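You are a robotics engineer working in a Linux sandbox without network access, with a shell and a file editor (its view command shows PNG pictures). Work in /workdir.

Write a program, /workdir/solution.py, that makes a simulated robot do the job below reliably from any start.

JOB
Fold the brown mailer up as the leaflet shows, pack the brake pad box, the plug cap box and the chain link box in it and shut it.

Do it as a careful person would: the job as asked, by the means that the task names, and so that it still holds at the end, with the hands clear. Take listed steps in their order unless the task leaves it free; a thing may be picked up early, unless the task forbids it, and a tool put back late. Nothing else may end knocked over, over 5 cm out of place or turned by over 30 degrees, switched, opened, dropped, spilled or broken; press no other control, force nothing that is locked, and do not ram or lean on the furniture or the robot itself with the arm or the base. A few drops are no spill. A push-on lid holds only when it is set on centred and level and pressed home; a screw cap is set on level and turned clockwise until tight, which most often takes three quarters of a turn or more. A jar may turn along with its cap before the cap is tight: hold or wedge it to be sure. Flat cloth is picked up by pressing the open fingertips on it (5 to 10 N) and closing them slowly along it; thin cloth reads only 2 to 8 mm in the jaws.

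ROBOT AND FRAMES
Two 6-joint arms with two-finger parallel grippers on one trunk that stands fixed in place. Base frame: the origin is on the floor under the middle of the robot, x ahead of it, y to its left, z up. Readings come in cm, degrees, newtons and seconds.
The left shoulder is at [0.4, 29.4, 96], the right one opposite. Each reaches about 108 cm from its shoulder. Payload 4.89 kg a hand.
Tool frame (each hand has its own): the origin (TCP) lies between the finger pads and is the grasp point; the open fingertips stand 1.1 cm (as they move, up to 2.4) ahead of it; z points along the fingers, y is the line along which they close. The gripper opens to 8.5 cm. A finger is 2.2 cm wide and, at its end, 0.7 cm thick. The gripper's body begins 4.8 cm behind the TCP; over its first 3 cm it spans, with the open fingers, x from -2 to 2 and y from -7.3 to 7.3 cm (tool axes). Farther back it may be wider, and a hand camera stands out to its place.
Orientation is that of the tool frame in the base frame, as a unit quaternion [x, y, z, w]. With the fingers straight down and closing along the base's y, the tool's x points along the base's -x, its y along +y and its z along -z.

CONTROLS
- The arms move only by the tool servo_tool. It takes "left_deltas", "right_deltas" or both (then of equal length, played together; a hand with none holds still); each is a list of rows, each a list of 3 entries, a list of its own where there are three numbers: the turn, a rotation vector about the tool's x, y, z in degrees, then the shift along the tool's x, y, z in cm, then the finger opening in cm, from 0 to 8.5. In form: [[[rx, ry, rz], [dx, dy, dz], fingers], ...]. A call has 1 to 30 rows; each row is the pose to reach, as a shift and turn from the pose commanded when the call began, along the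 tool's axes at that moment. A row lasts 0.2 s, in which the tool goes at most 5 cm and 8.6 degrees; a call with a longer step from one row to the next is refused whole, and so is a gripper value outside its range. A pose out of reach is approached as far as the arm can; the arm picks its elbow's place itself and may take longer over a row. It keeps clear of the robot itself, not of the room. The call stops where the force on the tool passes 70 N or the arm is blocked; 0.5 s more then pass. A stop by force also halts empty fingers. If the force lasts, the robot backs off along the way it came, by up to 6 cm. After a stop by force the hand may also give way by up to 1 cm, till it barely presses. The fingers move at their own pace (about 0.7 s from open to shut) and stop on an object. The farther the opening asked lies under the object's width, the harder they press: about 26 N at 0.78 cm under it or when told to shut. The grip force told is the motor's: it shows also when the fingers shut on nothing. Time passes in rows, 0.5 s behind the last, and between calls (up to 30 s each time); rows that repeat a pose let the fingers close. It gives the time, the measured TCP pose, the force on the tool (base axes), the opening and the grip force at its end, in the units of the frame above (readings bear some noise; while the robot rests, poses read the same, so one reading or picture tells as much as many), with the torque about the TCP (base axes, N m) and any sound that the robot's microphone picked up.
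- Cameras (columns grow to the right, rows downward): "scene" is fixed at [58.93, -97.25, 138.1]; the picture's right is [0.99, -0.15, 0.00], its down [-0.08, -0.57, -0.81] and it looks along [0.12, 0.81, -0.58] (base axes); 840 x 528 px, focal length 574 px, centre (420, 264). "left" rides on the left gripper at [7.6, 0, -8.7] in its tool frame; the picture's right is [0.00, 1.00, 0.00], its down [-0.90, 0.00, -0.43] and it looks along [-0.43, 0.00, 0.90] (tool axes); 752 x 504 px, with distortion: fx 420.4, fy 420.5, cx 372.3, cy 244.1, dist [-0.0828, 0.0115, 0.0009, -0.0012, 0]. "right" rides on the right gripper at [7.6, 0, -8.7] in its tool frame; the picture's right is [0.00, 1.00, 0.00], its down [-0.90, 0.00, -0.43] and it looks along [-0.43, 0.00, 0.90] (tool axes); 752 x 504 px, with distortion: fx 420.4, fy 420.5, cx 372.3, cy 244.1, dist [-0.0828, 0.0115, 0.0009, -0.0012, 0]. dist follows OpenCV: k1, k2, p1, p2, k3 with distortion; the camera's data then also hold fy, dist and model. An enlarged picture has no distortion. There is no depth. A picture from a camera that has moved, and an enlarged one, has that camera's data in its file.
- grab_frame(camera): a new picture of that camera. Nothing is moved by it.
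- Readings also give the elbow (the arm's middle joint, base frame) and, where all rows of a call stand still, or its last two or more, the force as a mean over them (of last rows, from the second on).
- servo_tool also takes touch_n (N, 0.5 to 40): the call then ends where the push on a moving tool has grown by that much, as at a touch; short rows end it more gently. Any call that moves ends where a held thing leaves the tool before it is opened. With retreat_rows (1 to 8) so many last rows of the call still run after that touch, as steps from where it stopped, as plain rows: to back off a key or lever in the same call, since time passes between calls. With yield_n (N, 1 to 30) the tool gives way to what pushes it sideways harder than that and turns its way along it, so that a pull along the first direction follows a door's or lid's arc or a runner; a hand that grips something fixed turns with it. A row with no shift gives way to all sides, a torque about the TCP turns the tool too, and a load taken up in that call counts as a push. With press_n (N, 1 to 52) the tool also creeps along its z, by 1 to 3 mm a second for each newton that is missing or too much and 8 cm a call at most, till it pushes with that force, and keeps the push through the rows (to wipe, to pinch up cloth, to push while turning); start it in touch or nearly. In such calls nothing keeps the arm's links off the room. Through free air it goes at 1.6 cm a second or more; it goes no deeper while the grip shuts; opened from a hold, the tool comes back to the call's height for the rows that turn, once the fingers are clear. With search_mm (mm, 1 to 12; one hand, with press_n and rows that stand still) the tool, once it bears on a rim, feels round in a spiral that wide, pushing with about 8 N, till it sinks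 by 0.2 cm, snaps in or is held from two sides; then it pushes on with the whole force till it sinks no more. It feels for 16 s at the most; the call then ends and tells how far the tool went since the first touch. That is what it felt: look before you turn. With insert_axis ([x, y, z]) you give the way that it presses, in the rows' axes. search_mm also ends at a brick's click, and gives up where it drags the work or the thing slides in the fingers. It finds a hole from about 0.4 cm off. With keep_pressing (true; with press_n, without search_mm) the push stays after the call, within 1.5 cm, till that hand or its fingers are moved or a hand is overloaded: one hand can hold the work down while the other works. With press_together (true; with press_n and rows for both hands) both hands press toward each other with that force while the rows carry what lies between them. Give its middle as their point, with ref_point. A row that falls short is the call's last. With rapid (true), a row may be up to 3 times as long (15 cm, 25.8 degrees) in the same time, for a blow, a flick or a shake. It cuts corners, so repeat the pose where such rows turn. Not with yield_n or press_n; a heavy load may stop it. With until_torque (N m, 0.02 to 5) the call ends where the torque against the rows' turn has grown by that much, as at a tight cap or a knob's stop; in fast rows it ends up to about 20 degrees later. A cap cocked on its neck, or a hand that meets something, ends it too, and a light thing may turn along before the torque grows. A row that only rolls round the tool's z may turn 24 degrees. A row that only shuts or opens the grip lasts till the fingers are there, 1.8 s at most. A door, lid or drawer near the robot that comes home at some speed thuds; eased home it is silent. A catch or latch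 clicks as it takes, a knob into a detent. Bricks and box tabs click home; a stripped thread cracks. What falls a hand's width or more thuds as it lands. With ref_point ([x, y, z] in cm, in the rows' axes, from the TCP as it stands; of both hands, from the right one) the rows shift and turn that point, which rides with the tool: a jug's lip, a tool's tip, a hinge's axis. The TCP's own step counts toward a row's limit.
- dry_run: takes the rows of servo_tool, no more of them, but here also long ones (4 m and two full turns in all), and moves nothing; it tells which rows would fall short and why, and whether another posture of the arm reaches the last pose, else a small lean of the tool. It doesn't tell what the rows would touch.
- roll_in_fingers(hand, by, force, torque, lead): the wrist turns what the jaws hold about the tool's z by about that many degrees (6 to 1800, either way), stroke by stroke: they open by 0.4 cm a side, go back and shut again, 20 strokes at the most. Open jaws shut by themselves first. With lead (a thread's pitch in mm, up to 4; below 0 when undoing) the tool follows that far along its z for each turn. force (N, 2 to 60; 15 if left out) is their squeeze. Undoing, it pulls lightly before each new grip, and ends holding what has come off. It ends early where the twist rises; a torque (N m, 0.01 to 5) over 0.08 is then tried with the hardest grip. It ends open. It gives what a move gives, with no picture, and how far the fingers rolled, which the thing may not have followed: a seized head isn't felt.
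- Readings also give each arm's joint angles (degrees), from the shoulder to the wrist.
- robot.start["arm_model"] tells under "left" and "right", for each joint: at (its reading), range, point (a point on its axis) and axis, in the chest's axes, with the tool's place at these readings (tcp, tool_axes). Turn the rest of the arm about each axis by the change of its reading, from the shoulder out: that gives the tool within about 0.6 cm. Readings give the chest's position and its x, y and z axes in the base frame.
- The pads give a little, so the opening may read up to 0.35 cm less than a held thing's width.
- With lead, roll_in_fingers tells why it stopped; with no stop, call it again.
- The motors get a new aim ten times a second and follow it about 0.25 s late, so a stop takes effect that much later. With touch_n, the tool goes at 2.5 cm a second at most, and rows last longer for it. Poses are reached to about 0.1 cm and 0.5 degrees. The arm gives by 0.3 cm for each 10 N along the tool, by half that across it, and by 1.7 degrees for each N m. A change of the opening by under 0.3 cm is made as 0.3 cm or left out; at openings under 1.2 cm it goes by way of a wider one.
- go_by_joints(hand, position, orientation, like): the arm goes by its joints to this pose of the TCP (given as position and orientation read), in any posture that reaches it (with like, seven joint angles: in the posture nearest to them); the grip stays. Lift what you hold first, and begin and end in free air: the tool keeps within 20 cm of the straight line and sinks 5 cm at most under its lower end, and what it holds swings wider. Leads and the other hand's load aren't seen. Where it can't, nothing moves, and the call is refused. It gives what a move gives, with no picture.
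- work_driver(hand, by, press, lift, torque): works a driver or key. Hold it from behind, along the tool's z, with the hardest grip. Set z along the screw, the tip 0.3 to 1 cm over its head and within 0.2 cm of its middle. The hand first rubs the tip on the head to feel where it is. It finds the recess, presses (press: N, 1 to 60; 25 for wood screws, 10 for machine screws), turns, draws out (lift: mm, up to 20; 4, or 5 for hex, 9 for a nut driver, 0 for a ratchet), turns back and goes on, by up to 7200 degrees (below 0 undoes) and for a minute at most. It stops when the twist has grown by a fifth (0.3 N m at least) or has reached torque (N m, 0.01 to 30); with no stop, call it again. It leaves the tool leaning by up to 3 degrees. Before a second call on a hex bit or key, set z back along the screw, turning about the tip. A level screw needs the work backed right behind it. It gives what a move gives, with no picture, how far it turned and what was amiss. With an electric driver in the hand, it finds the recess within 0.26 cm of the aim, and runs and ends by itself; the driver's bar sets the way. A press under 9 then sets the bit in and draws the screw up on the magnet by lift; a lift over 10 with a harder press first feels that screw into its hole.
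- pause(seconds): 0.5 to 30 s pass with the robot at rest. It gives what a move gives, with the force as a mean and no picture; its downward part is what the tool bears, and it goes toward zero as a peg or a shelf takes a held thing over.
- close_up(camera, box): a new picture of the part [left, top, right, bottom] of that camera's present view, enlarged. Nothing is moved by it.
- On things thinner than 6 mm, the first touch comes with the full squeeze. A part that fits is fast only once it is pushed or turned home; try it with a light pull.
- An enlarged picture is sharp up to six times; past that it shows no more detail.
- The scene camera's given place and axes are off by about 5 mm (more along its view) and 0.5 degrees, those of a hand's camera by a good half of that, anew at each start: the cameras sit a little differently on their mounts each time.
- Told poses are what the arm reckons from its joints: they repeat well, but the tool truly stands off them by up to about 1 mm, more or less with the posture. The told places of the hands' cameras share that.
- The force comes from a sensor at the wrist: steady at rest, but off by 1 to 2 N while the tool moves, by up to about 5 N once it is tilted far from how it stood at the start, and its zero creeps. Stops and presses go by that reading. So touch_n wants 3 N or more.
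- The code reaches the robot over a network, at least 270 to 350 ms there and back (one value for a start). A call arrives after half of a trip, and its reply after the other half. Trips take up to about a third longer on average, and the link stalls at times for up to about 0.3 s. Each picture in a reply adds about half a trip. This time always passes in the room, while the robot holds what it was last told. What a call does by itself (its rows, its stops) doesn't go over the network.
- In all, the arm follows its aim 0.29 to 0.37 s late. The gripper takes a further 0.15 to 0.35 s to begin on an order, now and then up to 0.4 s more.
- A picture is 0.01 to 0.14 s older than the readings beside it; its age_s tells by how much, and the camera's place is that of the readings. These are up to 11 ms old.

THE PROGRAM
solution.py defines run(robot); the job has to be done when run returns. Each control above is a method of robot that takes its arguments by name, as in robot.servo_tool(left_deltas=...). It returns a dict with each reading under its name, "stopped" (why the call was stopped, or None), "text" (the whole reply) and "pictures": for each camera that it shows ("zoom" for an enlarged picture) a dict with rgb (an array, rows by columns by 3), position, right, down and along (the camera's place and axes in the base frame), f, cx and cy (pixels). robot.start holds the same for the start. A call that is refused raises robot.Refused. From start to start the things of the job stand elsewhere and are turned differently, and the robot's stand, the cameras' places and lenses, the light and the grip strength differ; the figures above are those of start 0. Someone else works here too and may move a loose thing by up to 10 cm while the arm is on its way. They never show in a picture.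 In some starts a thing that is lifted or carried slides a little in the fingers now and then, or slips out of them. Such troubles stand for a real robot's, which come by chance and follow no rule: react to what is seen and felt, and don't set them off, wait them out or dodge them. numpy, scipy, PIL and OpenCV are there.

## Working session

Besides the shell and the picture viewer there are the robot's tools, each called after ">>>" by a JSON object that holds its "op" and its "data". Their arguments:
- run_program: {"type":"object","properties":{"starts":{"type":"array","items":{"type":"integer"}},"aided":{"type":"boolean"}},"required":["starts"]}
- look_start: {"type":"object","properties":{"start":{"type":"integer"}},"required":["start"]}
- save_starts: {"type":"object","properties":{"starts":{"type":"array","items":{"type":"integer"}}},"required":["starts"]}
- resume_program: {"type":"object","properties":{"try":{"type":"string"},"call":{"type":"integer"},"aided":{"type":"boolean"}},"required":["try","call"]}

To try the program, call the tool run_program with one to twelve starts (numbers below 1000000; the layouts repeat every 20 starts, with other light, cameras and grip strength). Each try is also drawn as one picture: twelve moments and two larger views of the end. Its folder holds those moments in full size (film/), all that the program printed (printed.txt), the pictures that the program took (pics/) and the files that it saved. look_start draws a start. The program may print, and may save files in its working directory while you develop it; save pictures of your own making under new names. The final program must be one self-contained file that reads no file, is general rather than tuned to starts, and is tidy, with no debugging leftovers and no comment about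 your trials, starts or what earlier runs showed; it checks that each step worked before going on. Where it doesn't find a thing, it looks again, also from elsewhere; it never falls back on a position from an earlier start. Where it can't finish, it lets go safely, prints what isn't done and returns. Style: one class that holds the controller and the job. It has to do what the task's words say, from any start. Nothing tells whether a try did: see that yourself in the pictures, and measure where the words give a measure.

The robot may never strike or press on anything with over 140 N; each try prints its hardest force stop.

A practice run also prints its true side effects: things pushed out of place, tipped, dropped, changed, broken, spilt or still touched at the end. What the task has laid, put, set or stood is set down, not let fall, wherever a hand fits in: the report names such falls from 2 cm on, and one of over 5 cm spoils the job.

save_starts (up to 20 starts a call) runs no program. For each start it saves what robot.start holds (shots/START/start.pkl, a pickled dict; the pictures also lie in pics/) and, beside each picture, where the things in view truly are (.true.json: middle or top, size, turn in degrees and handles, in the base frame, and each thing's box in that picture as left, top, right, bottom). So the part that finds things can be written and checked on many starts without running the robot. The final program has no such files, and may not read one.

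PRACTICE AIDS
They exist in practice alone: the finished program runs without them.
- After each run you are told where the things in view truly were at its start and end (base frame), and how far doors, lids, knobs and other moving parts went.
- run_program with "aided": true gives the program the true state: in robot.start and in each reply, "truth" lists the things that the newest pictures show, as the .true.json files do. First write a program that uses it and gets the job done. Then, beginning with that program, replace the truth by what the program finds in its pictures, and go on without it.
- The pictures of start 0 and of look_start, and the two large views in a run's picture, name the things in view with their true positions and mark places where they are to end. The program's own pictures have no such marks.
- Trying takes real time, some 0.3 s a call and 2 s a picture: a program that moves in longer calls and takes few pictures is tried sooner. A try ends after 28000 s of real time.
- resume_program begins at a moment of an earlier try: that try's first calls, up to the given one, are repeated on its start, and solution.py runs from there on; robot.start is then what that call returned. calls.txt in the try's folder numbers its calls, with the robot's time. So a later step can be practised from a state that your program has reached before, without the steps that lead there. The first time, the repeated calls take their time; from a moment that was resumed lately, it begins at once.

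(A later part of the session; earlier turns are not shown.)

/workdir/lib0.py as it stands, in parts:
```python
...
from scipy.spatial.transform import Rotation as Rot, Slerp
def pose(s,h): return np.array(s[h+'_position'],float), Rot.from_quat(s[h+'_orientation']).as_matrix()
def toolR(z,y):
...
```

>>> {"op": "run_program", "data": {"starts": [3], "aided": true}}

```text
start 3: the program ran to its end; ended at 18 s after 18 calls; force stops 0; side effects: none; picture: runs/003_start3/film.png
truly, at the start (base frame, cm): brown mailer middle [74.2, -2.4, 74.1], turned -96.0 degrees; brake pad box middle [87.7, 17.4, 74.8], turned 177.0 degrees; brown mailer inside top [74.6, -2.4, 74.3], turned -96.0 degrees; plug cap box middle [69.0, -43.1, 74.8], turned 94.0 degrees; chain link box middle [88.5, -26.1, 74.8], turned 97.0 degrees; brown mailer left front ear middle [66.7, 10.0, 74.1], turned to -0.0 degrees (shut 90.0, open 0.0); brown mailer left wall top middle [75.9, 13.7, 74.1], turned to 0.0 degrees (shut 90.0, open 0.0); brown mailer left inner wall middle [76.3, 17.2, 74.1], turned to 0.0 degrees (shut 90.0, open 0.0); brown mailer left outer wall middle [75.5, 10.1, 74.1], turned to -0.0 degrees (shut 90.0, open 0.0); brown mailer right inner wall middle [72.1, -22.0, 74.1], turned to 0.0 degrees (shut 90.0, open 0.0); brown mailer front wall middle [65.4, -1.4, 74.1], turned to 0.0 degrees (shut 90.0, open 0.0); brown mailer right wall top middle [72.5, -18.5, 74.1], turned to 0.0 degrees (shut 90.0, open 0.0); brown mailer right front ear middle [64.3, -12.9, 74.1], turned to -0.0 degrees (shut 90.0, open 0.0); brown mailer right outer wall middle [72.9, -14.9, 74.1], turned to -0.0 degrees (shut 90.0, open 0.0); brown mailer left back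 ear middle [84.1, 8.1, 74.1], turned to 0.0 degrees (shut 90.0, open 0.0); brown mailer right back ear middle [81.7, -14.8, 74.1], turned to 0.0 degrees (shut 90.0, open 0.0)
truly, at the end (base frame, cm): brown mailer middle [74.2, -2.4, 74.1], turned -96.0 degrees; brake pad box middle [87.7, 17.4, 74.8], turned 177.0 degrees; brown mailer inside top [74.6, -2.4, 74.3], turned -96.0 degrees; plug cap box middle [69.0, -43.1, 74.8], turned 94.0 degrees; chain link box middle [88.5, -26.1, 74.8], turned 97.0 degrees; brown mailer left front ear middle [66.7, 10.0, 74.1], turned to -0.0 degrees (shut 90.0, open 0.0); brown mailer left outer wall middle [75.5, 10.1, 74.1], turned to -0.0 degrees (shut 90.0, open 0.0); brown mailer left wall top middle [75.9, 13.7, 74.1], turned to 0.0 degrees (shut 90.0, open 0.0); brown mailer left inner wall middle [76.3, 17.2, 74.1], turned to 0.0 degrees (shut 90.0, open 0.0); brown mailer front wall middle [65.4, -1.4, 74.1], turned to 0.0 degrees (shut 90.0, open 0.0); brown mailer left back ear middle [84.1, 8.1, 74.1], turned to 0.0 degrees (shut 90.0, open 0.0); brown mailer back wall middle [83.1, -3.3, 74.1], turned to -0.0 degrees (shut 90.0, open 0.0); brown mailer left lid wing middle [92.9, 6.3, 74.1], turned to 0.0 degrees (shut 90.0, open 0.0); brown mailer right front ear middle [64.3, -12.9, 74.1], turned to -0.0 degrees (shut 90.0, open 0.0); brown mailer right outer wall middle [72.9, -14.9, 74.1], turned to -0.0 degrees (shut 90.0, open 0.0); brown mailer lid middle [91.8, -4.3, 74.1], turned to -0.0 degrees (shut 90.0, open 0.0)
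truly, parts that move: brown mailer left front ear turns from 90 (shut) to 0 (open) degrees: -0 at the start, -0 to -0 on the way, -0 at the end; brown mailer left wall top turns from 90 (shut) to 0 (open) degrees: 0 at the start, 0 to 0 on the way, 0 at the end; brown mailer left inner wall turns from 90 (shut) to 0 (open) degrees: 0 at the start, 0 to 0 on the way, 0 at the end; brown mailer left outer wall turns from 90 (shut) to 0 (open) degrees: -0 at the start, -0 to -0 on the way, -0 at the end; brown mailer right inner wall turns from 90 (shut) to 0 (open) degrees: 0 at the start, 0 to 0 on the way, 0 at the end; brown mailer front wall turns from 90 (shut) to 0 (open) degrees: 0 at the start, 0 to 0 on the way, 0 at the end; brown mailer right wall top turns from 90 (shut) to 0 (open) degrees: 0 at the start, 0 to 0 on the way, 0 at the end; brown mailer right front ear turns from 90 (shut) to 0 (open) degrees: -0 at the start, -0 to -0 on the way, -0 at the end
```

```bash
cd /workdir; ls runs/003_start3/pics/*.png; python3 -c "
import cv2,glob,numpy as np
z=[cv2.rotate(cv2.imread(f),cv2.ROTATE_180) for f in sorted(glob.glob('runs/003_start3/pics/*zoom.png'))]
z=z[::-1]
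z=[cv2.resize(a,(660,440),interpolation=cv2.INTER_AREA) for a in z]
cv2.imwrite('tmp/leaf.png',np.hstack([np.vstack(z[i*3:i*3+3]) for i in range(3)]))
"
```

```text
runs/003_start3/pics/000_left.png
runs/003_start3/pics/000_right.png
runs/003_start3/pics/000_scene.png
runs/003_start3/pics/003_left.png
runs/003_start3/pics/005_zoom.png
runs/003_start3/pics/006_zoom.png
runs/003_start3/pics/007_zoom.png
runs/003_start3/pics/008_zoom.png
runs/003_start3/pics/009_zoom.png
runs/003_start3/pics/010_zoom.png
runs/003_start3/pics/011_zoom.png
runs/003_start3/pics/012_zoom.png
runs/003_start3/pics/013_zoom.png
runs/003_start3/pics/016_left.png
runs/003_start3/pics/018_left.png
runs/003_start3/pics/021_left.png
```

View /workdir/tmp/leaf.png

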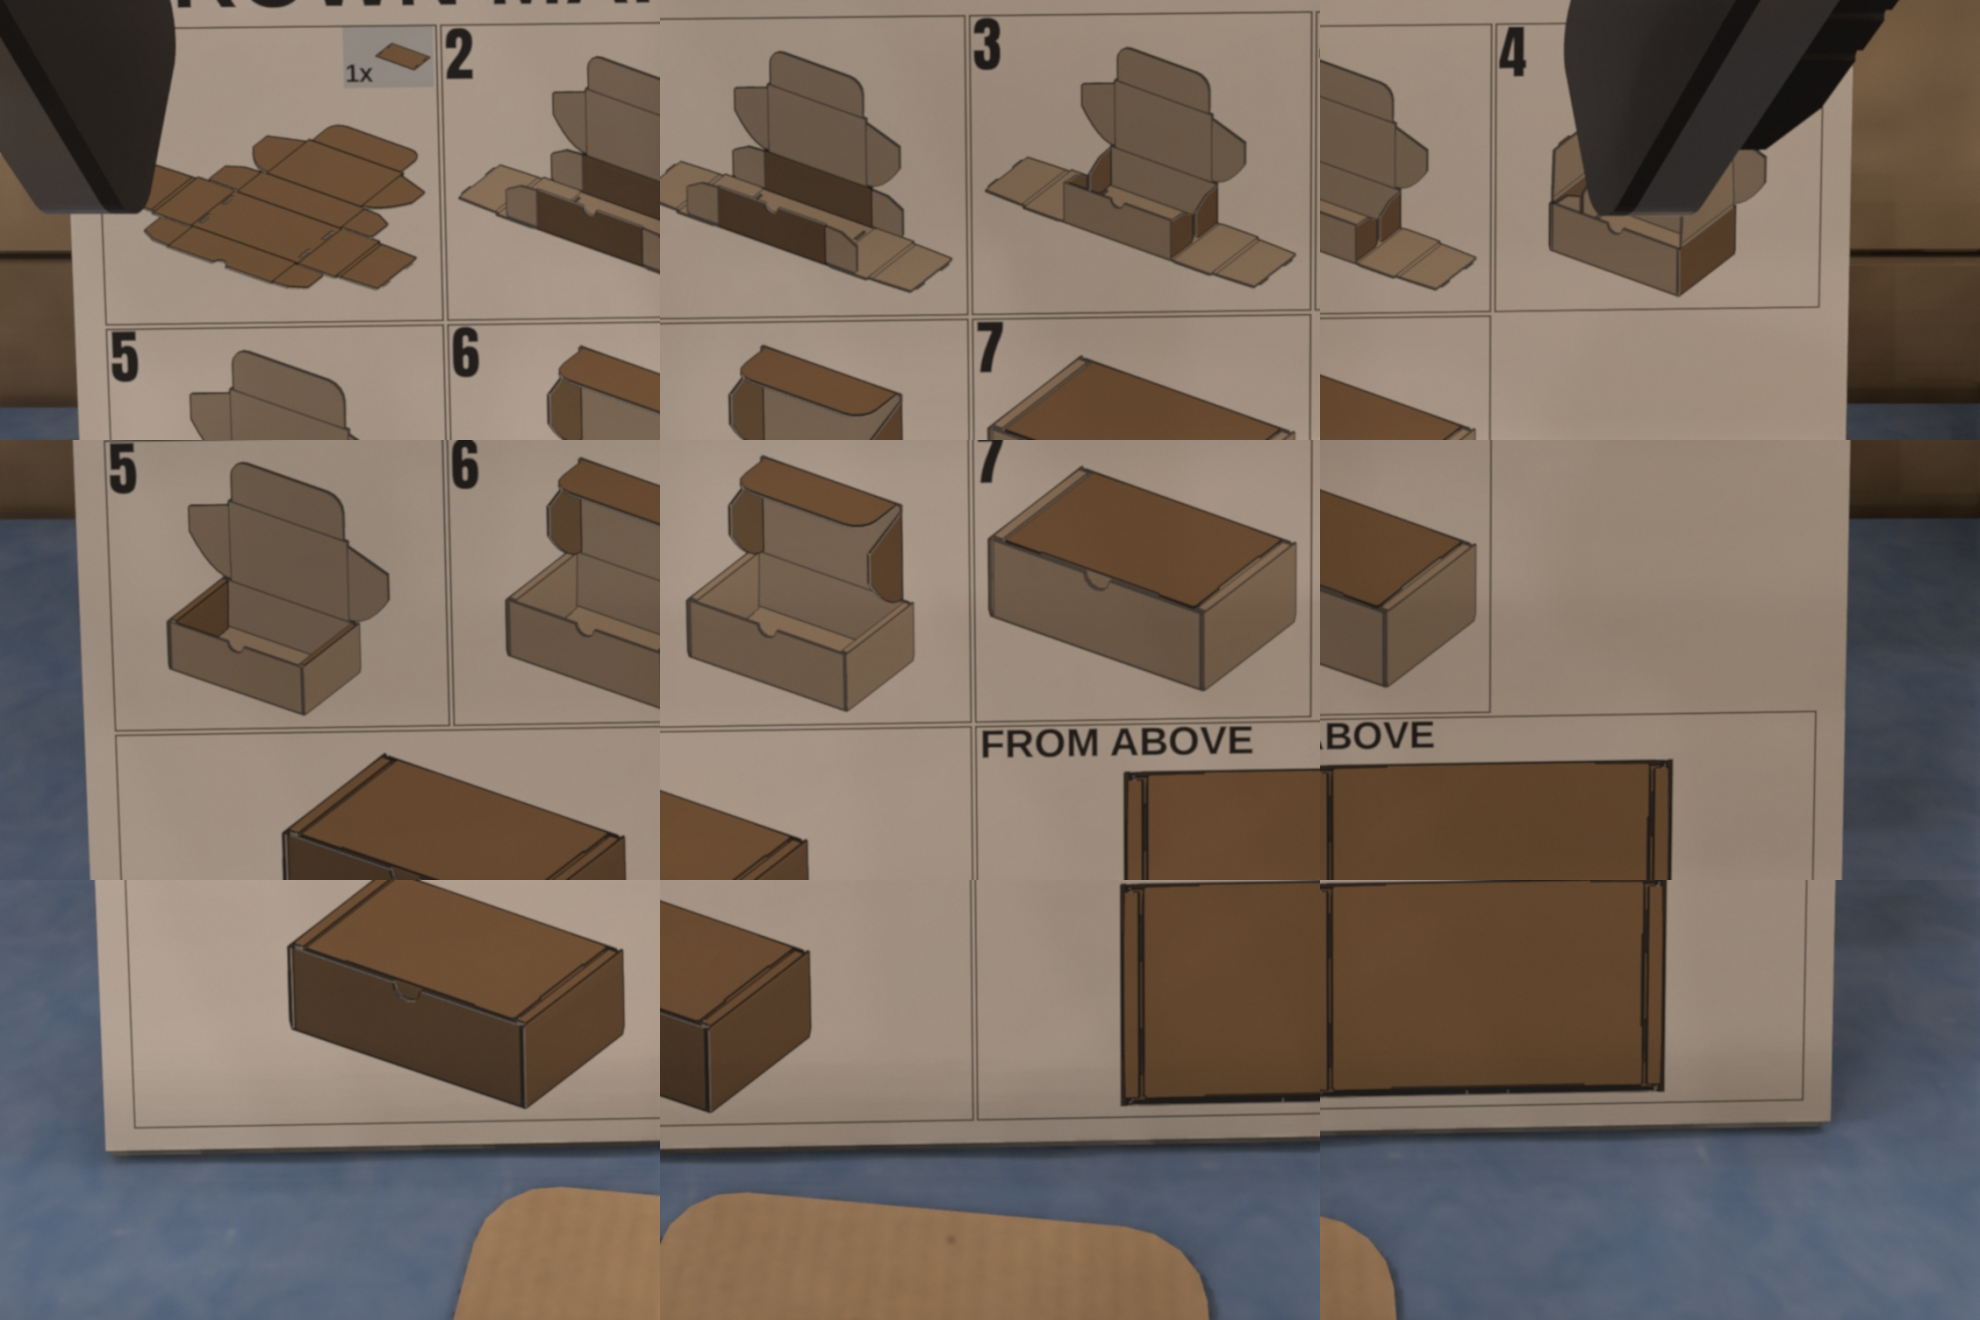

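View /workdir/runs/003_start3/pics/016_left.png

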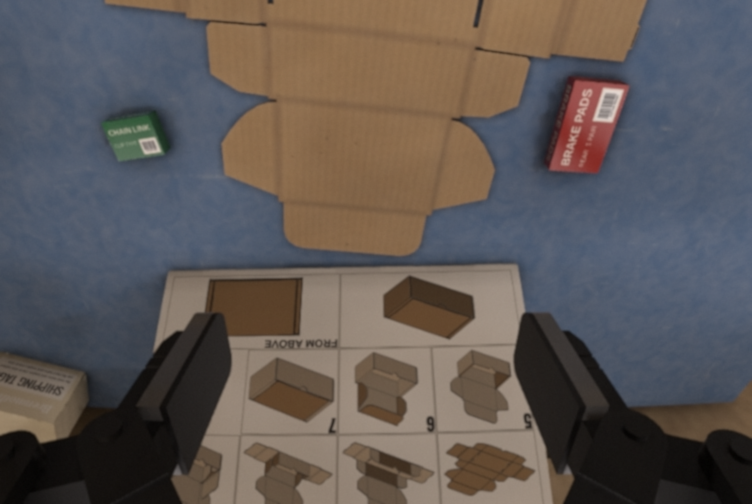

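View /workdir/runs/003_start3/pics/018_left.png

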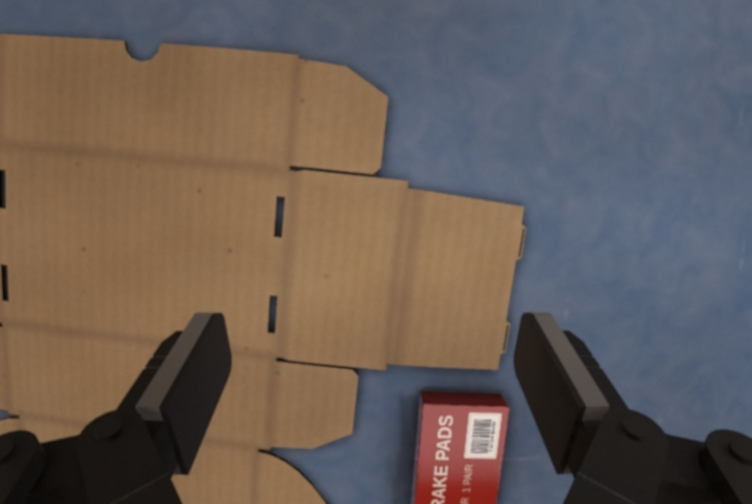

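View /workdir/runs/003_start3/pics/021_left.png

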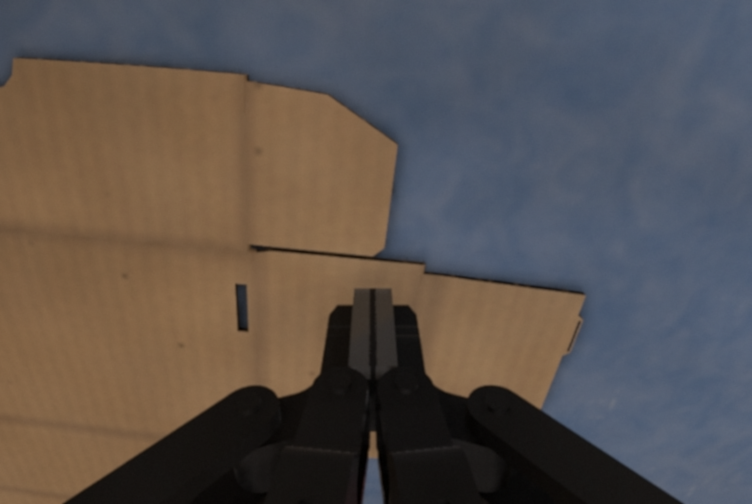

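```bash
cd /workdir; cat > tl.py <<'EOF'
import numpy as np, cv2, json, pickle, glob
def loadpic(f):
    c=json.load(open(f.replace('.png','.json'))); c={k:(np.array(v) if isinstance(v,list) else v) for k,v in c.items()}
    c['rgb']=cv2.imread(f)[:,:,::-1].copy(); return c
def project(c,P):
    d=np.asarray(P,float)-c['position']; z=d@c['along']; z=np.where(z>1e-3,z,1e-3); x=d@c['right']/z; y=d@c['down']/z
    if c.get('dist') is not None:
        k1,k2,p1,p2,k3=c['dist']; r2=np.minimum(x*x+y*y,3); f=1+k1*r2+k2*r2*r2+k3*r2**3
        x,y=x*f+2*p1*x*y+p2*(r2+2*x*x), y*f+p1*(r2+2*y*y)+2*p2*x*y
    return np.stack([c['cx']+c['f']*x,c['cy']+c.get('fy',c['f'])*y],-1)
def ortho(c,o,yaw,z,xr,yr,s):
    X,Y=np.meshgrid(np.arange(xr[0],xr[1],1/s),np.arange(yr[1],yr[0],-1/s))
    a=np.radians(yaw); P=np.stack([o[0]+X*np.cos(a)-Y*np.sin(a),o[1]+X*np.sin(a)+Y*np.cos(a),X*0+z],-1)
    uv=project(c,P).astype(np.float32)
    return cv2.remap(c['rgb'],uv[...,0],uv[...,1],cv2.INTER_CUBIC)
def grid(im,xr,yr,s,step=2):
    im=im.copy(); ov=im.copy()
    for x in range(int(np.ceil(xr[0])),int(xr[1])+1):
        if x%step==0:
            u=int(round((x-xr[0])*s)); cv2.line(ov,(u,0),(u,im.shape[0]),(255,255,255),1); cv2.putText(im,str(x),(u+2,12),0,0.4,(255,255,0),1)
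    for y in range(int(np.ceil(yr[0])),int(yr[1])+1):
        if y%step==0:
            v=int(round((yr[1]-y)*s)); cv2.line(ov,(0,v),(im.shape[1],v),(255,255,255),1); cv2.putText(im,str(y),(2,v-2),0,0.4,(255,255,0),1)
    return cv2.addWeighted(im,0.75,ov,0.25,0)
def save(f,im): cv2.imwrite(f,im[:,:,::-1])
EOF
python3 -c "
from tl import *
from collections import defaultdict
D=defaultdict(list)
for i in range(20):
    T={}
    for c in ['scene','left','right']:
        for t in json.load(open(f'shots/{i}/pics/000_{c}.true.json'))['things']: T[t['name']]=t
    o=np.array(T['brown mailer']['centre'][:2])
    a=np.radians(T['brown mailer']['yaw'])
    for k in ('left','right'):
        if f'brown mailer {k} inner wall' in T:
            v=np.array(T[f'brown mailer {k} inner wall']['centre'][:2])-o
            a=np.arctan2(v[1],v[0])+(np.pi if k=='left' else 0)
    R=np.array([[np.cos(a),np.sin(a)],[-np.sin(a),np.cos(a)]])
    for n,t in T.items():
        if 'pivot' in t: D[n].append(np.r_[R@(t['pivot'][:2]-o),R@(t['centre'][:2]-o),R@t['axis'][:2]])
for n in sorted(D): print(n,len(D[n]),np.mean(D[n],0).round(2))
a=ortho(loadpic('runs/003_start3/pics/018_left.png'),[74.2,-2.4],-96.2,74.3,(-25,3),(-14,16),30)
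b=ortho(loadpic('runs/003_start3/pics/016_left.png'),[74.2,-2.4],-96.2,74.3,(-16,16),(2,32),30)
save('tmp/o.png',np.hstack([grid(a,(-25,3),(-14,16),30),grid(b,(-16,16),(2,32),30)]))
"
```

```text
brown mailer back wall 8 [-0.01  5.64  0.    8.92  1.   -0.  ]
brown mailer front wall 19 [-0.01 -5.65 -0.01 -8.87 -1.    0.  ]
brown mailer left back ear 17 [ -8.99   8.98 -11.5    8.78   0.     1.  ]
brown mailer left front ear 20 [ -8.99  -8.97 -11.51  -8.76   0.     1.  ]
brown mailer left inner wall 19 [-1.651e+01  1.000e-02 -1.972e+01 -0.000e+00  0.000e+00  1.000e+00]
brown mailer left lid wing 11 [ -8.19  17.48 -10.6   17.65   0.     1.  ]
brown mailer left outer wall 19 [ -9.35  -0.   -12.61   0.     0.     1.  ]
brown mailer left wall top 19 [-1.584e+01  0.000e+00 -1.620e+01  1.000e-02  0.000e+00  1.000e+00]
brown mailer lid 5 [-1.000e-02  1.217e+01  1.000e-02  1.767e+01  1.000e+00 -0.000e+00]
brown mailer right back ear 9 [ 9.    8.98 11.48  8.75 -0.   -1.  ]
brown mailer right front ear 18 [ 8.98 -8.98 11.48 -8.76 -0.   -1.  ]
brown mailer right inner wall 14 [ 1.650e+01  1.000e-02  1.972e+01  0.000e+00 -0.000e+00 -1.000e+00]
brown mailer right lid wing 5 [ 8.19 17.47 10.63 17.65 -0.   -1.  ]
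brown mailer right outer wall 12 [ 9.330e+00 -0.000e+00  1.259e+01  1.000e-02 -0.000e+00 -1.000e+00]
brown mailer right wall top 14 [ 1.584e+01 -1.000e-02  1.617e+01  1.000e-02 -0.000e+00 -1.000e+00]
brown mailer tuck flap 4 [-1.000e-02  2.314e+01  1.000e-02  2.603e+01  1.000e+00  0.000e+00]
```

View /workdir/tmp/o.png

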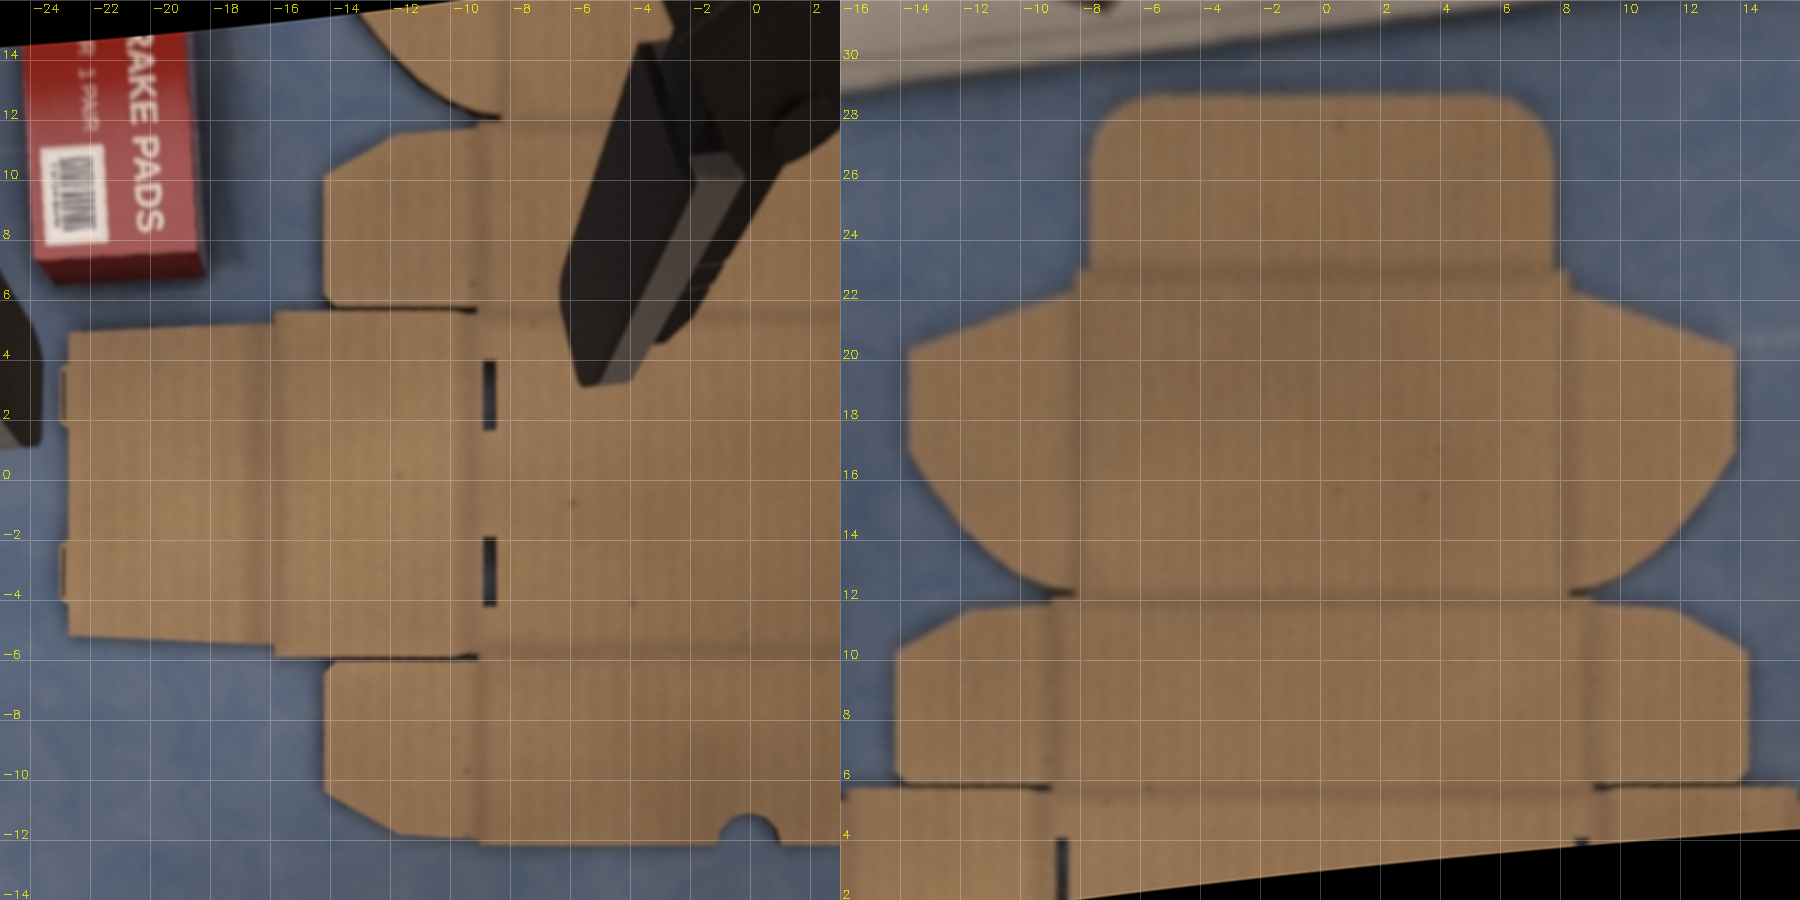

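```bash
cd /workdir; cat > lib.py <<'EOF'
import numpy as np, cv2
from scipy.spatial.transform import Rotation as Rot
np.set_printoptions(precision=2,suppress=True,linewidth=160)
H=('left','right')
def unit(v): v=np.array(v,float); return v/np.linalg.norm(v)
def toolR(z,y):
    z=unit(z); y=np.array(y,float); y=unit(y-z*(y@z))
    return np.column_stack([np.cross(y,z),y,z])
def rot(ax,deg): return Rot.from_rotvec(unit(ax)*np.radians(deg)).as_matrix()
class C:
    def __init__(s,robot):
        s.robot=robot; s.s=robot.start; s.aim={h:s.pose(h) for h in H}
        s.grip={h:(0 if s.s[h+'_opening']<0.5 else min(8.5,round(s.s[h+'_opening'],1))) for h in H}; s.T={}; s.note(s.s)
    def note(s,r):
        for t in r.get('truth') or []: s.T[t['name'].replace('brown mailer ','')]=t
    def pose(s,h): return np.array(s.s[h+'_position'],float), Rot.from_quat(s.s[h+'_orientation']).as_matrix()
    def F(s,h): return np.array(s.s[h+'_wrist_force'])
    def frame(s):
        t=s.T['brown mailer']; s.o=np.array([*t['centre'][:2],74.0]); a=t['yaw']
        if 'left outer wall' in s.T and 'right outer wall' in s.T:
            v=np.array(s.T['right outer wall']['pivot'])-s.T['left outer wall']['pivot']; a=np.degrees(np.arctan2(v[1],v[0]))
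        s.M=rot([0,0,1],a); print('frame',s.o,round(a,1))
    def W(s,p,R,g=None): return (s.o+s.M@np.array(p,float), s.M@R, g)
    def loc(s,h): return s.M.T@(s.pose(h)[0]-s.o)
    def move(s,left=None,right=None,v=20,w=40,**opt):
        paths={h:p for h,p in zip(H,(left,right)) if p}
        rows={h:[] for h in paths}; last={h:(*s.aim[h],s.grip[h]) for h in paths}
        for i in range(max(map(len,paths.values()))):
            seg={}; n=1
            for h,P in paths.items():
                p,R,g=P[min(i,len(P)-1)]; p0,R0,g0=last[h]; g=g0 if g is None else g; p=np.array(p,float)
                rv=Rot.from_matrix(R0.T@R).as_rotvec(); seg[h]=(p0,R0,p-p0,rv,g); last[h]=(p,R,g)
                n=max(n,int(np.ceil(max(np.linalg.norm(p-p0)/(v*.2),np.degrees(np.linalg.norm(rv))/(w*.2))-1e-6)))
            for h,(p0,R0,d,rv,g) in seg.items():
                rows[h]+=[(p0+d*k/n,R0@Rot.from_rotvec(rv*k/n).as_matrix(),g) for k in range(1,n+1)]
        N=len(next(iter(rows.values())))
        for a in range(0,N,30):
            kw={}
            for h in rows:
                p0,R0=s.aim[h]
                kw[h+'_deltas']=[[Rot.from_matrix(R0.T@R).as_rotvec(degrees=True).tolist(),(R0.T@(p-p0)).tolist(),float(g)] for p,R,g in rows[h][a:a+30]]
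            s.s=s.robot.servo_tool(**kw,**opt); s.note(s.s)
            for h in rows:
                p,R,g=rows[h][a:a+30][-1]; s.aim[h]=(p,R); s.grip[h]=g
                if s.s['stopped'] or 'press_n' in opt: s.aim[h]=s.pose(h)
            if s.s['stopped']: break
        return s.s['stopped']
    def by(s,h,d,g=None,**opt):
        p,R=s.aim[h]; return s.move(**{h:[(p+s.M@np.array(d,float),R,g)]},**opt)
    def show(s,tag,hs=H):
        print(tag,'t',s.s['time_s'],s.s['stopped'] or '',*[f"| {h[0]} {s.loc(h)} e{s.M.T@(s.pose(h)[0]-s.aim[h][0])} F{s.M.T@s.F(h)} g{s.s[h+'_opening']}" for h in hs],s.s.get('sound',''))
    def look(s,cam='scene'):
        r=s.robot.grab_frame(camera=cam); s.note(r); return r
    def angles(s,cam='scene'):
        r=s.look(cam); print('   ANG',{t['name'][13:]:t['now'] for t in r['truth'] if 'now' in t and abs(t['now'])>0.5},[(t['centre'],t['yaw'],t['tilt']) for t in r['truth'] if t['name']=='brown mailer'])
    def pause(s,t): s.s=s.robot.pause(seconds=t)
DOWN=[0,0,-1]
EOF
cat lib.py > solution.py; cat >> solution.py <<'EOF'
def run(robot):
    c=C(robot); c.frame(); W=c.W
    R0=toolR(DOWN,[-1,0,0])   # closing along X, camera to the front
    c.move(right=[W([6,0,12],R0,0)],left=[W([-26,-12,15],R0,0)]); c.show('above')
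    c.move(right=[W([6,0,4],R0,0)]); c.show('near')
    c.by('right',[0,0,-3],v=1,touch_n=4); c.show('touch'); print(c.s['text'])
    c.pause(0.5); c.show('pause')
    c.by('right',[0,0,0]); c.show('zero move')
    c.by('right',[0,0,-0.4],v=1); c.show('press')
    c.move(left=[W([-5,-14,12],R0,0),W([-5,-14,3.5],R0,0)]); c.show('near')
    c.by('left',[0,0,-3],v=1,touch_n=3); c.show('touch')
    c.by('left',[0,0,0.2],v=1); c.show('up')
    c.by('left',[0,2,0],v=0.5,touch_n=3); c.show('edge')
    c.angles('left')
    p=c.loc('left'); L=6.45
    for a0,a1 in ((0,15),(15,30),(30,60),(60,90)):
        c.move(left=[W(p+[0,L*(1-np.cos(np.radians(a))),L*np.sin(np.radians(a))],R0) for a in np.linspace(a0,a1,6)[1:]]); c.show(f'arc {a1}')
        c.angles('left')
EOF
```

```text
(no output)
```

>>> {"op": "run_program", "data": {"starts": [9], "aided": true}}

```text
start 9: the program ran to its end; ended at 36 s after 19 calls; force stops 0; side effects: parts mailer is still touched; picture: runs/004_start9/film.png
truly, at the start (base frame, cm): brown mailer middle [72.3, -11.1, 74.1], turned -89.0 degrees; brake pad box middle [83.0, 23.7, 74.8], turned 144.0 degrees; brown mailer inside top [72.7, -11.1, 74.3], turned -89.0 degrees; plug cap box middle [98.9, -36.7, 74.8], turned 36.0 degrees; chain link box middle [69.7, -45.1, 74.8], turned 106.0 degrees; brown mailer left inner wall middle [72.2, 8.7, 74.1], turned to 0.0 degrees (shut 90.0, open 0.0); brown mailer left wall top middle [72.2, 5.1, 74.1], turned to 0.0 degrees (shut 90.0, open 0.0); brown mailer left front ear middle [63.5, 0.4, 74.1], turned to -0.0 degrees (shut 90.0, open 0.0); brown mailer left outer wall middle [72.2, 1.5, 74.1], turned to -0.0 degrees (shut 90.0, open 0.0); brown mailer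 left back ear middle [81.0, 0.5, 74.1], turned to 0.0 degrees (shut 90.0, open 0.0); brown mailer front wall middle [63.5, -11.1, 74.1], turned to -0.0 degrees (shut 90.0, open 0.0); brown mailer right inner wall middle [72.5, -30.8, 74.1], turned to 0.0 degrees (shut 90.0, open 0.0); brown mailer right wall top middle [72.5, -27.2, 74.1], turned to 0.0 degrees (shut 90.0, open 0.0); brown mailer left lid wing middle [89.9, -0.3, 74.1], turned to 0.0 degrees (shut 90.0, open 0.0); brown mailer back wall middle [81.3, -11.0, 74.1], turned to -0.0 degrees (shut 90.0, open 0.0); brown mailer right front ear middle [63.7, -22.6, 74.1], turned to -0.0 degrees (shut 90.0, open 0.0)
truly, at the end (base frame, cm): brown mailer middle [72.7, -11.1, 74.1], turned -91.0 degrees; brake pad box middle [83.0, 23.7, 74.8], turned 144.0 degrees; brown mailer inside top [73.1, -11.1, 74.3], turned -91.0 degrees; plug cap box middle [98.9, -36.7, 74.8], turned 36.0 degrees; brown mailer right outer wall middle [72.5, -23.7, 74.2], turned to 0.0 degrees (shut 90.0, open 0.0); brown mailer front wall middle [63.8, -11.0, 74.2], turned to 0.1 degrees (shut 90.0, open 0.0); brown mailer left front ear middle [64.0, 0.5, 74.2], turned to 0.0 degrees (shut 90.0, open 0.0); brown mailer right front ear middle [63.8, -22.5, 74.2], turned to 0.0 degrees (shut 90.0, open 0.0); brown mailer right wall top middle [72.5, -27.2, 74.2], turned to -0.0 degrees (shut 90.0, open 0.0); brown mailer right back ear middle [81.3, -22.6, 74.2], turned to 0.0 degrees (shut 90.0, open 0.0); brown mailer back wall middle [81.6, -11.1, 74.1], turned to -0.0 degrees (shut 90.0, open 0.0); brown mailer left outer wall middle [72.8, 1.5, 74.2], turned to 0.0 degrees (shut 90.0, open 0.0); brown mailer right inner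 wall middle [72.5, -30.8, 74.2], turned to -0.0 degrees (shut 90.0, open 0.0); brown mailer left wall top middle [72.8, 5.1, 74.2], turned to -0.0 degrees (shut 90.0, open 0.0); brown mailer left inner wall middle [72.9, 8.6, 74.2], turned to -0.0 degrees (shut 90.0, open 0.0); brown mailer left back ear middle [81.5, 0.4, 74.1], turned to 0.0 degrees (shut 90.0, open 0.0)
truly, parts that move: brown mailer left inner wall turns from 90 (shut) to 0 (open) degrees: 0 at the start, 0 to 0 on the way, -0 at the end; brown mailer left wall top turns from 90 (shut) to 0 (open) degrees: 0 at the start, 0 to 0 on the way, -0 at the end; brown mailer left front ear turns from 90 (shut) to 0 (open) degrees: -0 at the start, -0 to -0 on the way, 0 at the end; brown mailer left outer wall turns from 90 (shut) to 0 (open) degrees: -0 at the start, -0 to -0 on the way, 0 at the end; brown mailer left back ear turns from 90 (shut) to 0 (open) degrees: 0 at the start, 0 to 0 on the way, 0 at the end; brown mailer front wall turns from 90 (shut) to 0 (open) degrees: -0 at the start, -0 to 0.1 on the way, 0.1 at the end; brown mailer right inner wall turns from 90 (shut) to 0 (open) degrees: 0 at the start, 0 to 0 on the way, -0 at the end; brown mailer right wall top turns from 90 (shut) to 0 (open) degrees: 0 at the start, 0 to 0 on the way, -0 at the end
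4, 0.01]
right_opening: 0.0
right_finger_force: 15.5
right_joint angles: [9.7, 44.6, 0.0, 85.9, 130.5, 90.1, 9.0]
right_elbow: [35.3, -36.3, 126.29]
right joints allow a turn about the tool's z of: [160.0, -180.0]
chest position: [-0.0, 0.0, 95.99]
chest axes: [[1.0, 0.0, 0.0], [0.0, 1.0, 0.0], [0.0, 0.0, 1.0]]
stopped in row 10 (right hand): the force on the tool changed by as much as was asked; the commanded pose now lies on the row's line, as far along as the tool got
pause t 10.4  | l [-25.98 -12.01  15.05] e[ 0.02 -0.01  0.05] F[ 0.1 -0.1  0.2] g0.0 | r [5.95 0.02 2.7 ] e[0.   0.   0.01] F[0.2 0.2 0.2] g0.0 
zero move t 11.6  | l [-25.97 -12.01  15.05] e[ 0.03 -0.01  0.05] F[-0.1 -0.2  0.2] g0.0 | r [5.95 0.02 2.7 ] e[0.   0.   0.01] F[-0.29  0.41 -0.2 ] g0.0 
press t 13.1  | l [-25.98 -12.03  15.07] e[ 0.02 -0.03  0.07] F[0.  0.1 0. ] g0.0 | r [5.95 0.02 2.67] e[0.   0.   0.38] F[ 0.66 -2.01  8.2 ] g0.0 
near t 16.0  | l [ -5.   -14.03   3.58] e[ 0.   -0.03  0.08] F[0.  0.1 0. ] g0.0 | r [5.95 0.02 2.67] e[0.   0.   0.38] F[ 0.45 -2.61  8.6 ] g0.0 
touch t 20.0  | l [ -5.04 -14.16   0.57] e[-0.04 -0.16  0.07] F[-0.2  0.   0.1] g0.0 | r [5.95 0.03 2.67] e[0.   0.01 0.38] F[ 0.26 -2.4   8.2 ] g0.0 
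up t 21.2  | l [ -5.05 -14.05   0.72] e[-0.05 -0.05  0.02] F[ 0.4  -0.11  0.  ] g0.0 | r [5.95 0.03 2.67] e[0.   0.01 0.38] F[ 0.47 -2.01  8.3 ] g0.0 
edge t 24.9 stopped in row 14 (left hand): the force on the tool changed by as much as was asked; the commanded pose now lies on the row's line, as far along as the tool got | l [ -5.07 -13.     0.77] e[0. 0. 0.] F[ 0.89 -0.62 -0.7 ] g0.0 | r [5.95 0.07 2.69] e[0.   0.05 0.4 ] F[0.11 0.4  0.5 ] g0.0 
   ANG {} [([72.5, -11.1, 74.1], -90.0, 0)]
arc 15 t 27.5  | l [ -4.99 -12.75   2.43] e[ 0.07  0.03 -0.01] F[ 0.29 -0.41 -0.7 ] g0.0 | r [5.95 0.06 2.7 ] e[0.   0.04 0.41] F[-0.  -0.1  0.2] g0.0 
   ANG {} [([72.6, -11.1, 74.1], -90.0, 0)]
arc 30 t 30.1  | l [ -5.   -12.12   3.91] e[ 0.07  0.01 -0.08] F[ 0.29 -0.51 -0.5 ] g0.0 | r [5.95 0.06 2.69] e[0.   0.04 0.4 ] F[0.2 0.1 0.1] g0.0 
   ANG {} [([72.7, -11.1, 74.1], -91.0, 0)]
arc 60 t 32.8  | l [-4.97 -9.82  6.33] e[ 0.1  -0.05 -0.03] F[ 0.19 -0.8  -0.7 ] g0.0 | r [5.94 0.06 2.69] e[-0.01  0.04  0.4 ] F[-0.2  0.   0.2] g0.0 
   ANG {} [([72.7, -11.1, 74.1], -91.0, 0)]
arc 90 t 35.4  | l [-5.05 -6.57  7.22] e[ 0.02 -0.02  0.  ] F[ 0.29 -0.41  0.1 ] g0.0 | r [5.94 0.06 2.69] e[-0.01  0.04  0.4 ] F[-0.2 -0.2  0.4] g0.0 
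   ANG {} [([72.7, -11.1, 74.1], -91.0, 0)]
```

```bash
cd /workdir; head -8 runs/004_start9/printed.txt | cut -c1-260
```

```text
frame [ 72.3 -11.1  74. ] -89.0
above t 3.8  | l [-25.97 -12.01  15.05] e[ 0.03 -0.01  0.05] F[ 0.1 -0.   0.2] g0.0 | r [ 6.03  0.02 11.99] e[ 0.03  0.02 -0.01] F[ 0.41  0.39 -0.1 ] g0.0 
near t 6.2  | l [-25.97 -12.01  15.05] e[ 0.03 -0.01  0.05] F[ 0.1 -0.2  0. ] g0.0 | r [ 5.95 -0.    4.04] e[-0.05 -0.    0.04] F[ 0.5  -0.11  0.1 ] g0.0 
touch t 9.0 stopped in row 10 (right hand): the force on the tool changed by as much as was asked; the commanded pose now lies on the row's line, as far along as the tool got | l [-25.98 -12.01  15.05] e[ 0.02 -0.01  0.05] F[0.  0.  0.3] g0.0 | r [5.95 0.02 2.
time_s: 9.0
left_position: [59.84, 14.67, 89.05]
left_orientation: [-0.008, 1.0, 0.0, -0.002]
left_wrist_force: [0.0, 0.0, 0.3]
```

View /workdir/runs/004_start9/film.png

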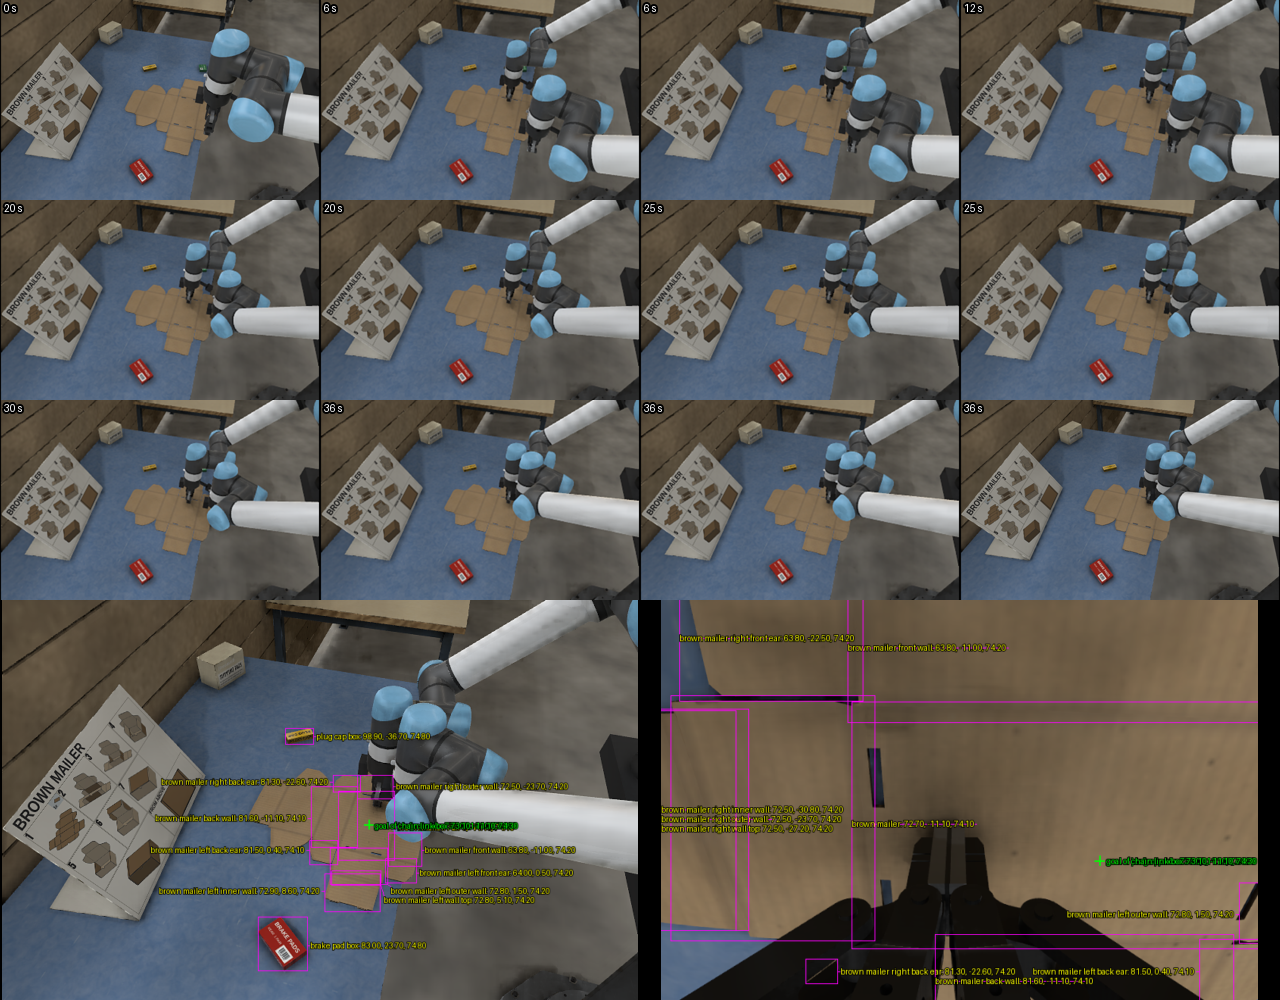

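```bash
cd /workdir; cat >> lib.py <<'EOF'
def hold(c,h,xy,R,g=0,n=20):
    c.move(**{h:[c.W([*xy,12],R,g),c.W([*xy,3.0 if g<3 else 2.0],R,g)]})
    p,R=c.aim[h]; c.move(**{h:[(p,R,g)]*10},press_n=n,keep_pressing=True); c.show('hold',[h])
EOF
sed -i "s/{s.s\['stopped'\] or ''}/X/; s/s.s\['stopped'\] or ''/(s.s['stopped'] or '')[:18]/" lib.py
cat lib.py > solution.py; cat >> solution.py <<'EOF'
def run(robot):
    c=C(robot); c.frame(); W=c.W
    R0=toolR(DOWN,[-1,0,0])   # closing along X, camera to the front
    hold(c,'right',[6,2],R0)
    c.move(left=[W([-4,-14,12],R0,0),W([-4,-14,3.0],R0,0)]); c.show('near')
    c.by('left',[0,0,-1],v=1,touch_n=3); c.show('touch')
    c.by('left',[0,0,0.06],v=1); c.show('up')
    c.by('left',[0,2,0],v=0.5,touch_n=3); c.show('edge')
    c.by('left',[0,0.1,0],v=0.5); c.show('edge2')
    p=c.M.T@(c.aim['left'][0]-c.o); L=6.45
    for a0,a1 in ((0,10),(10,30),(30,60),(60,90)):
        c.move(left=[W(p+[0,L*(1-np.cos(np.radians(a))),L*np.sin(np.radians(a))],R0) for a in np.linspace(a0,a1,6)[1:]]); c.show(f'arc {a1}')
        c.angles('left')
    c.by('left',[0,-6,2]); c.angles('left'); c.pause(10); c.angles('left')
EOF
```

```text
(no output)
```

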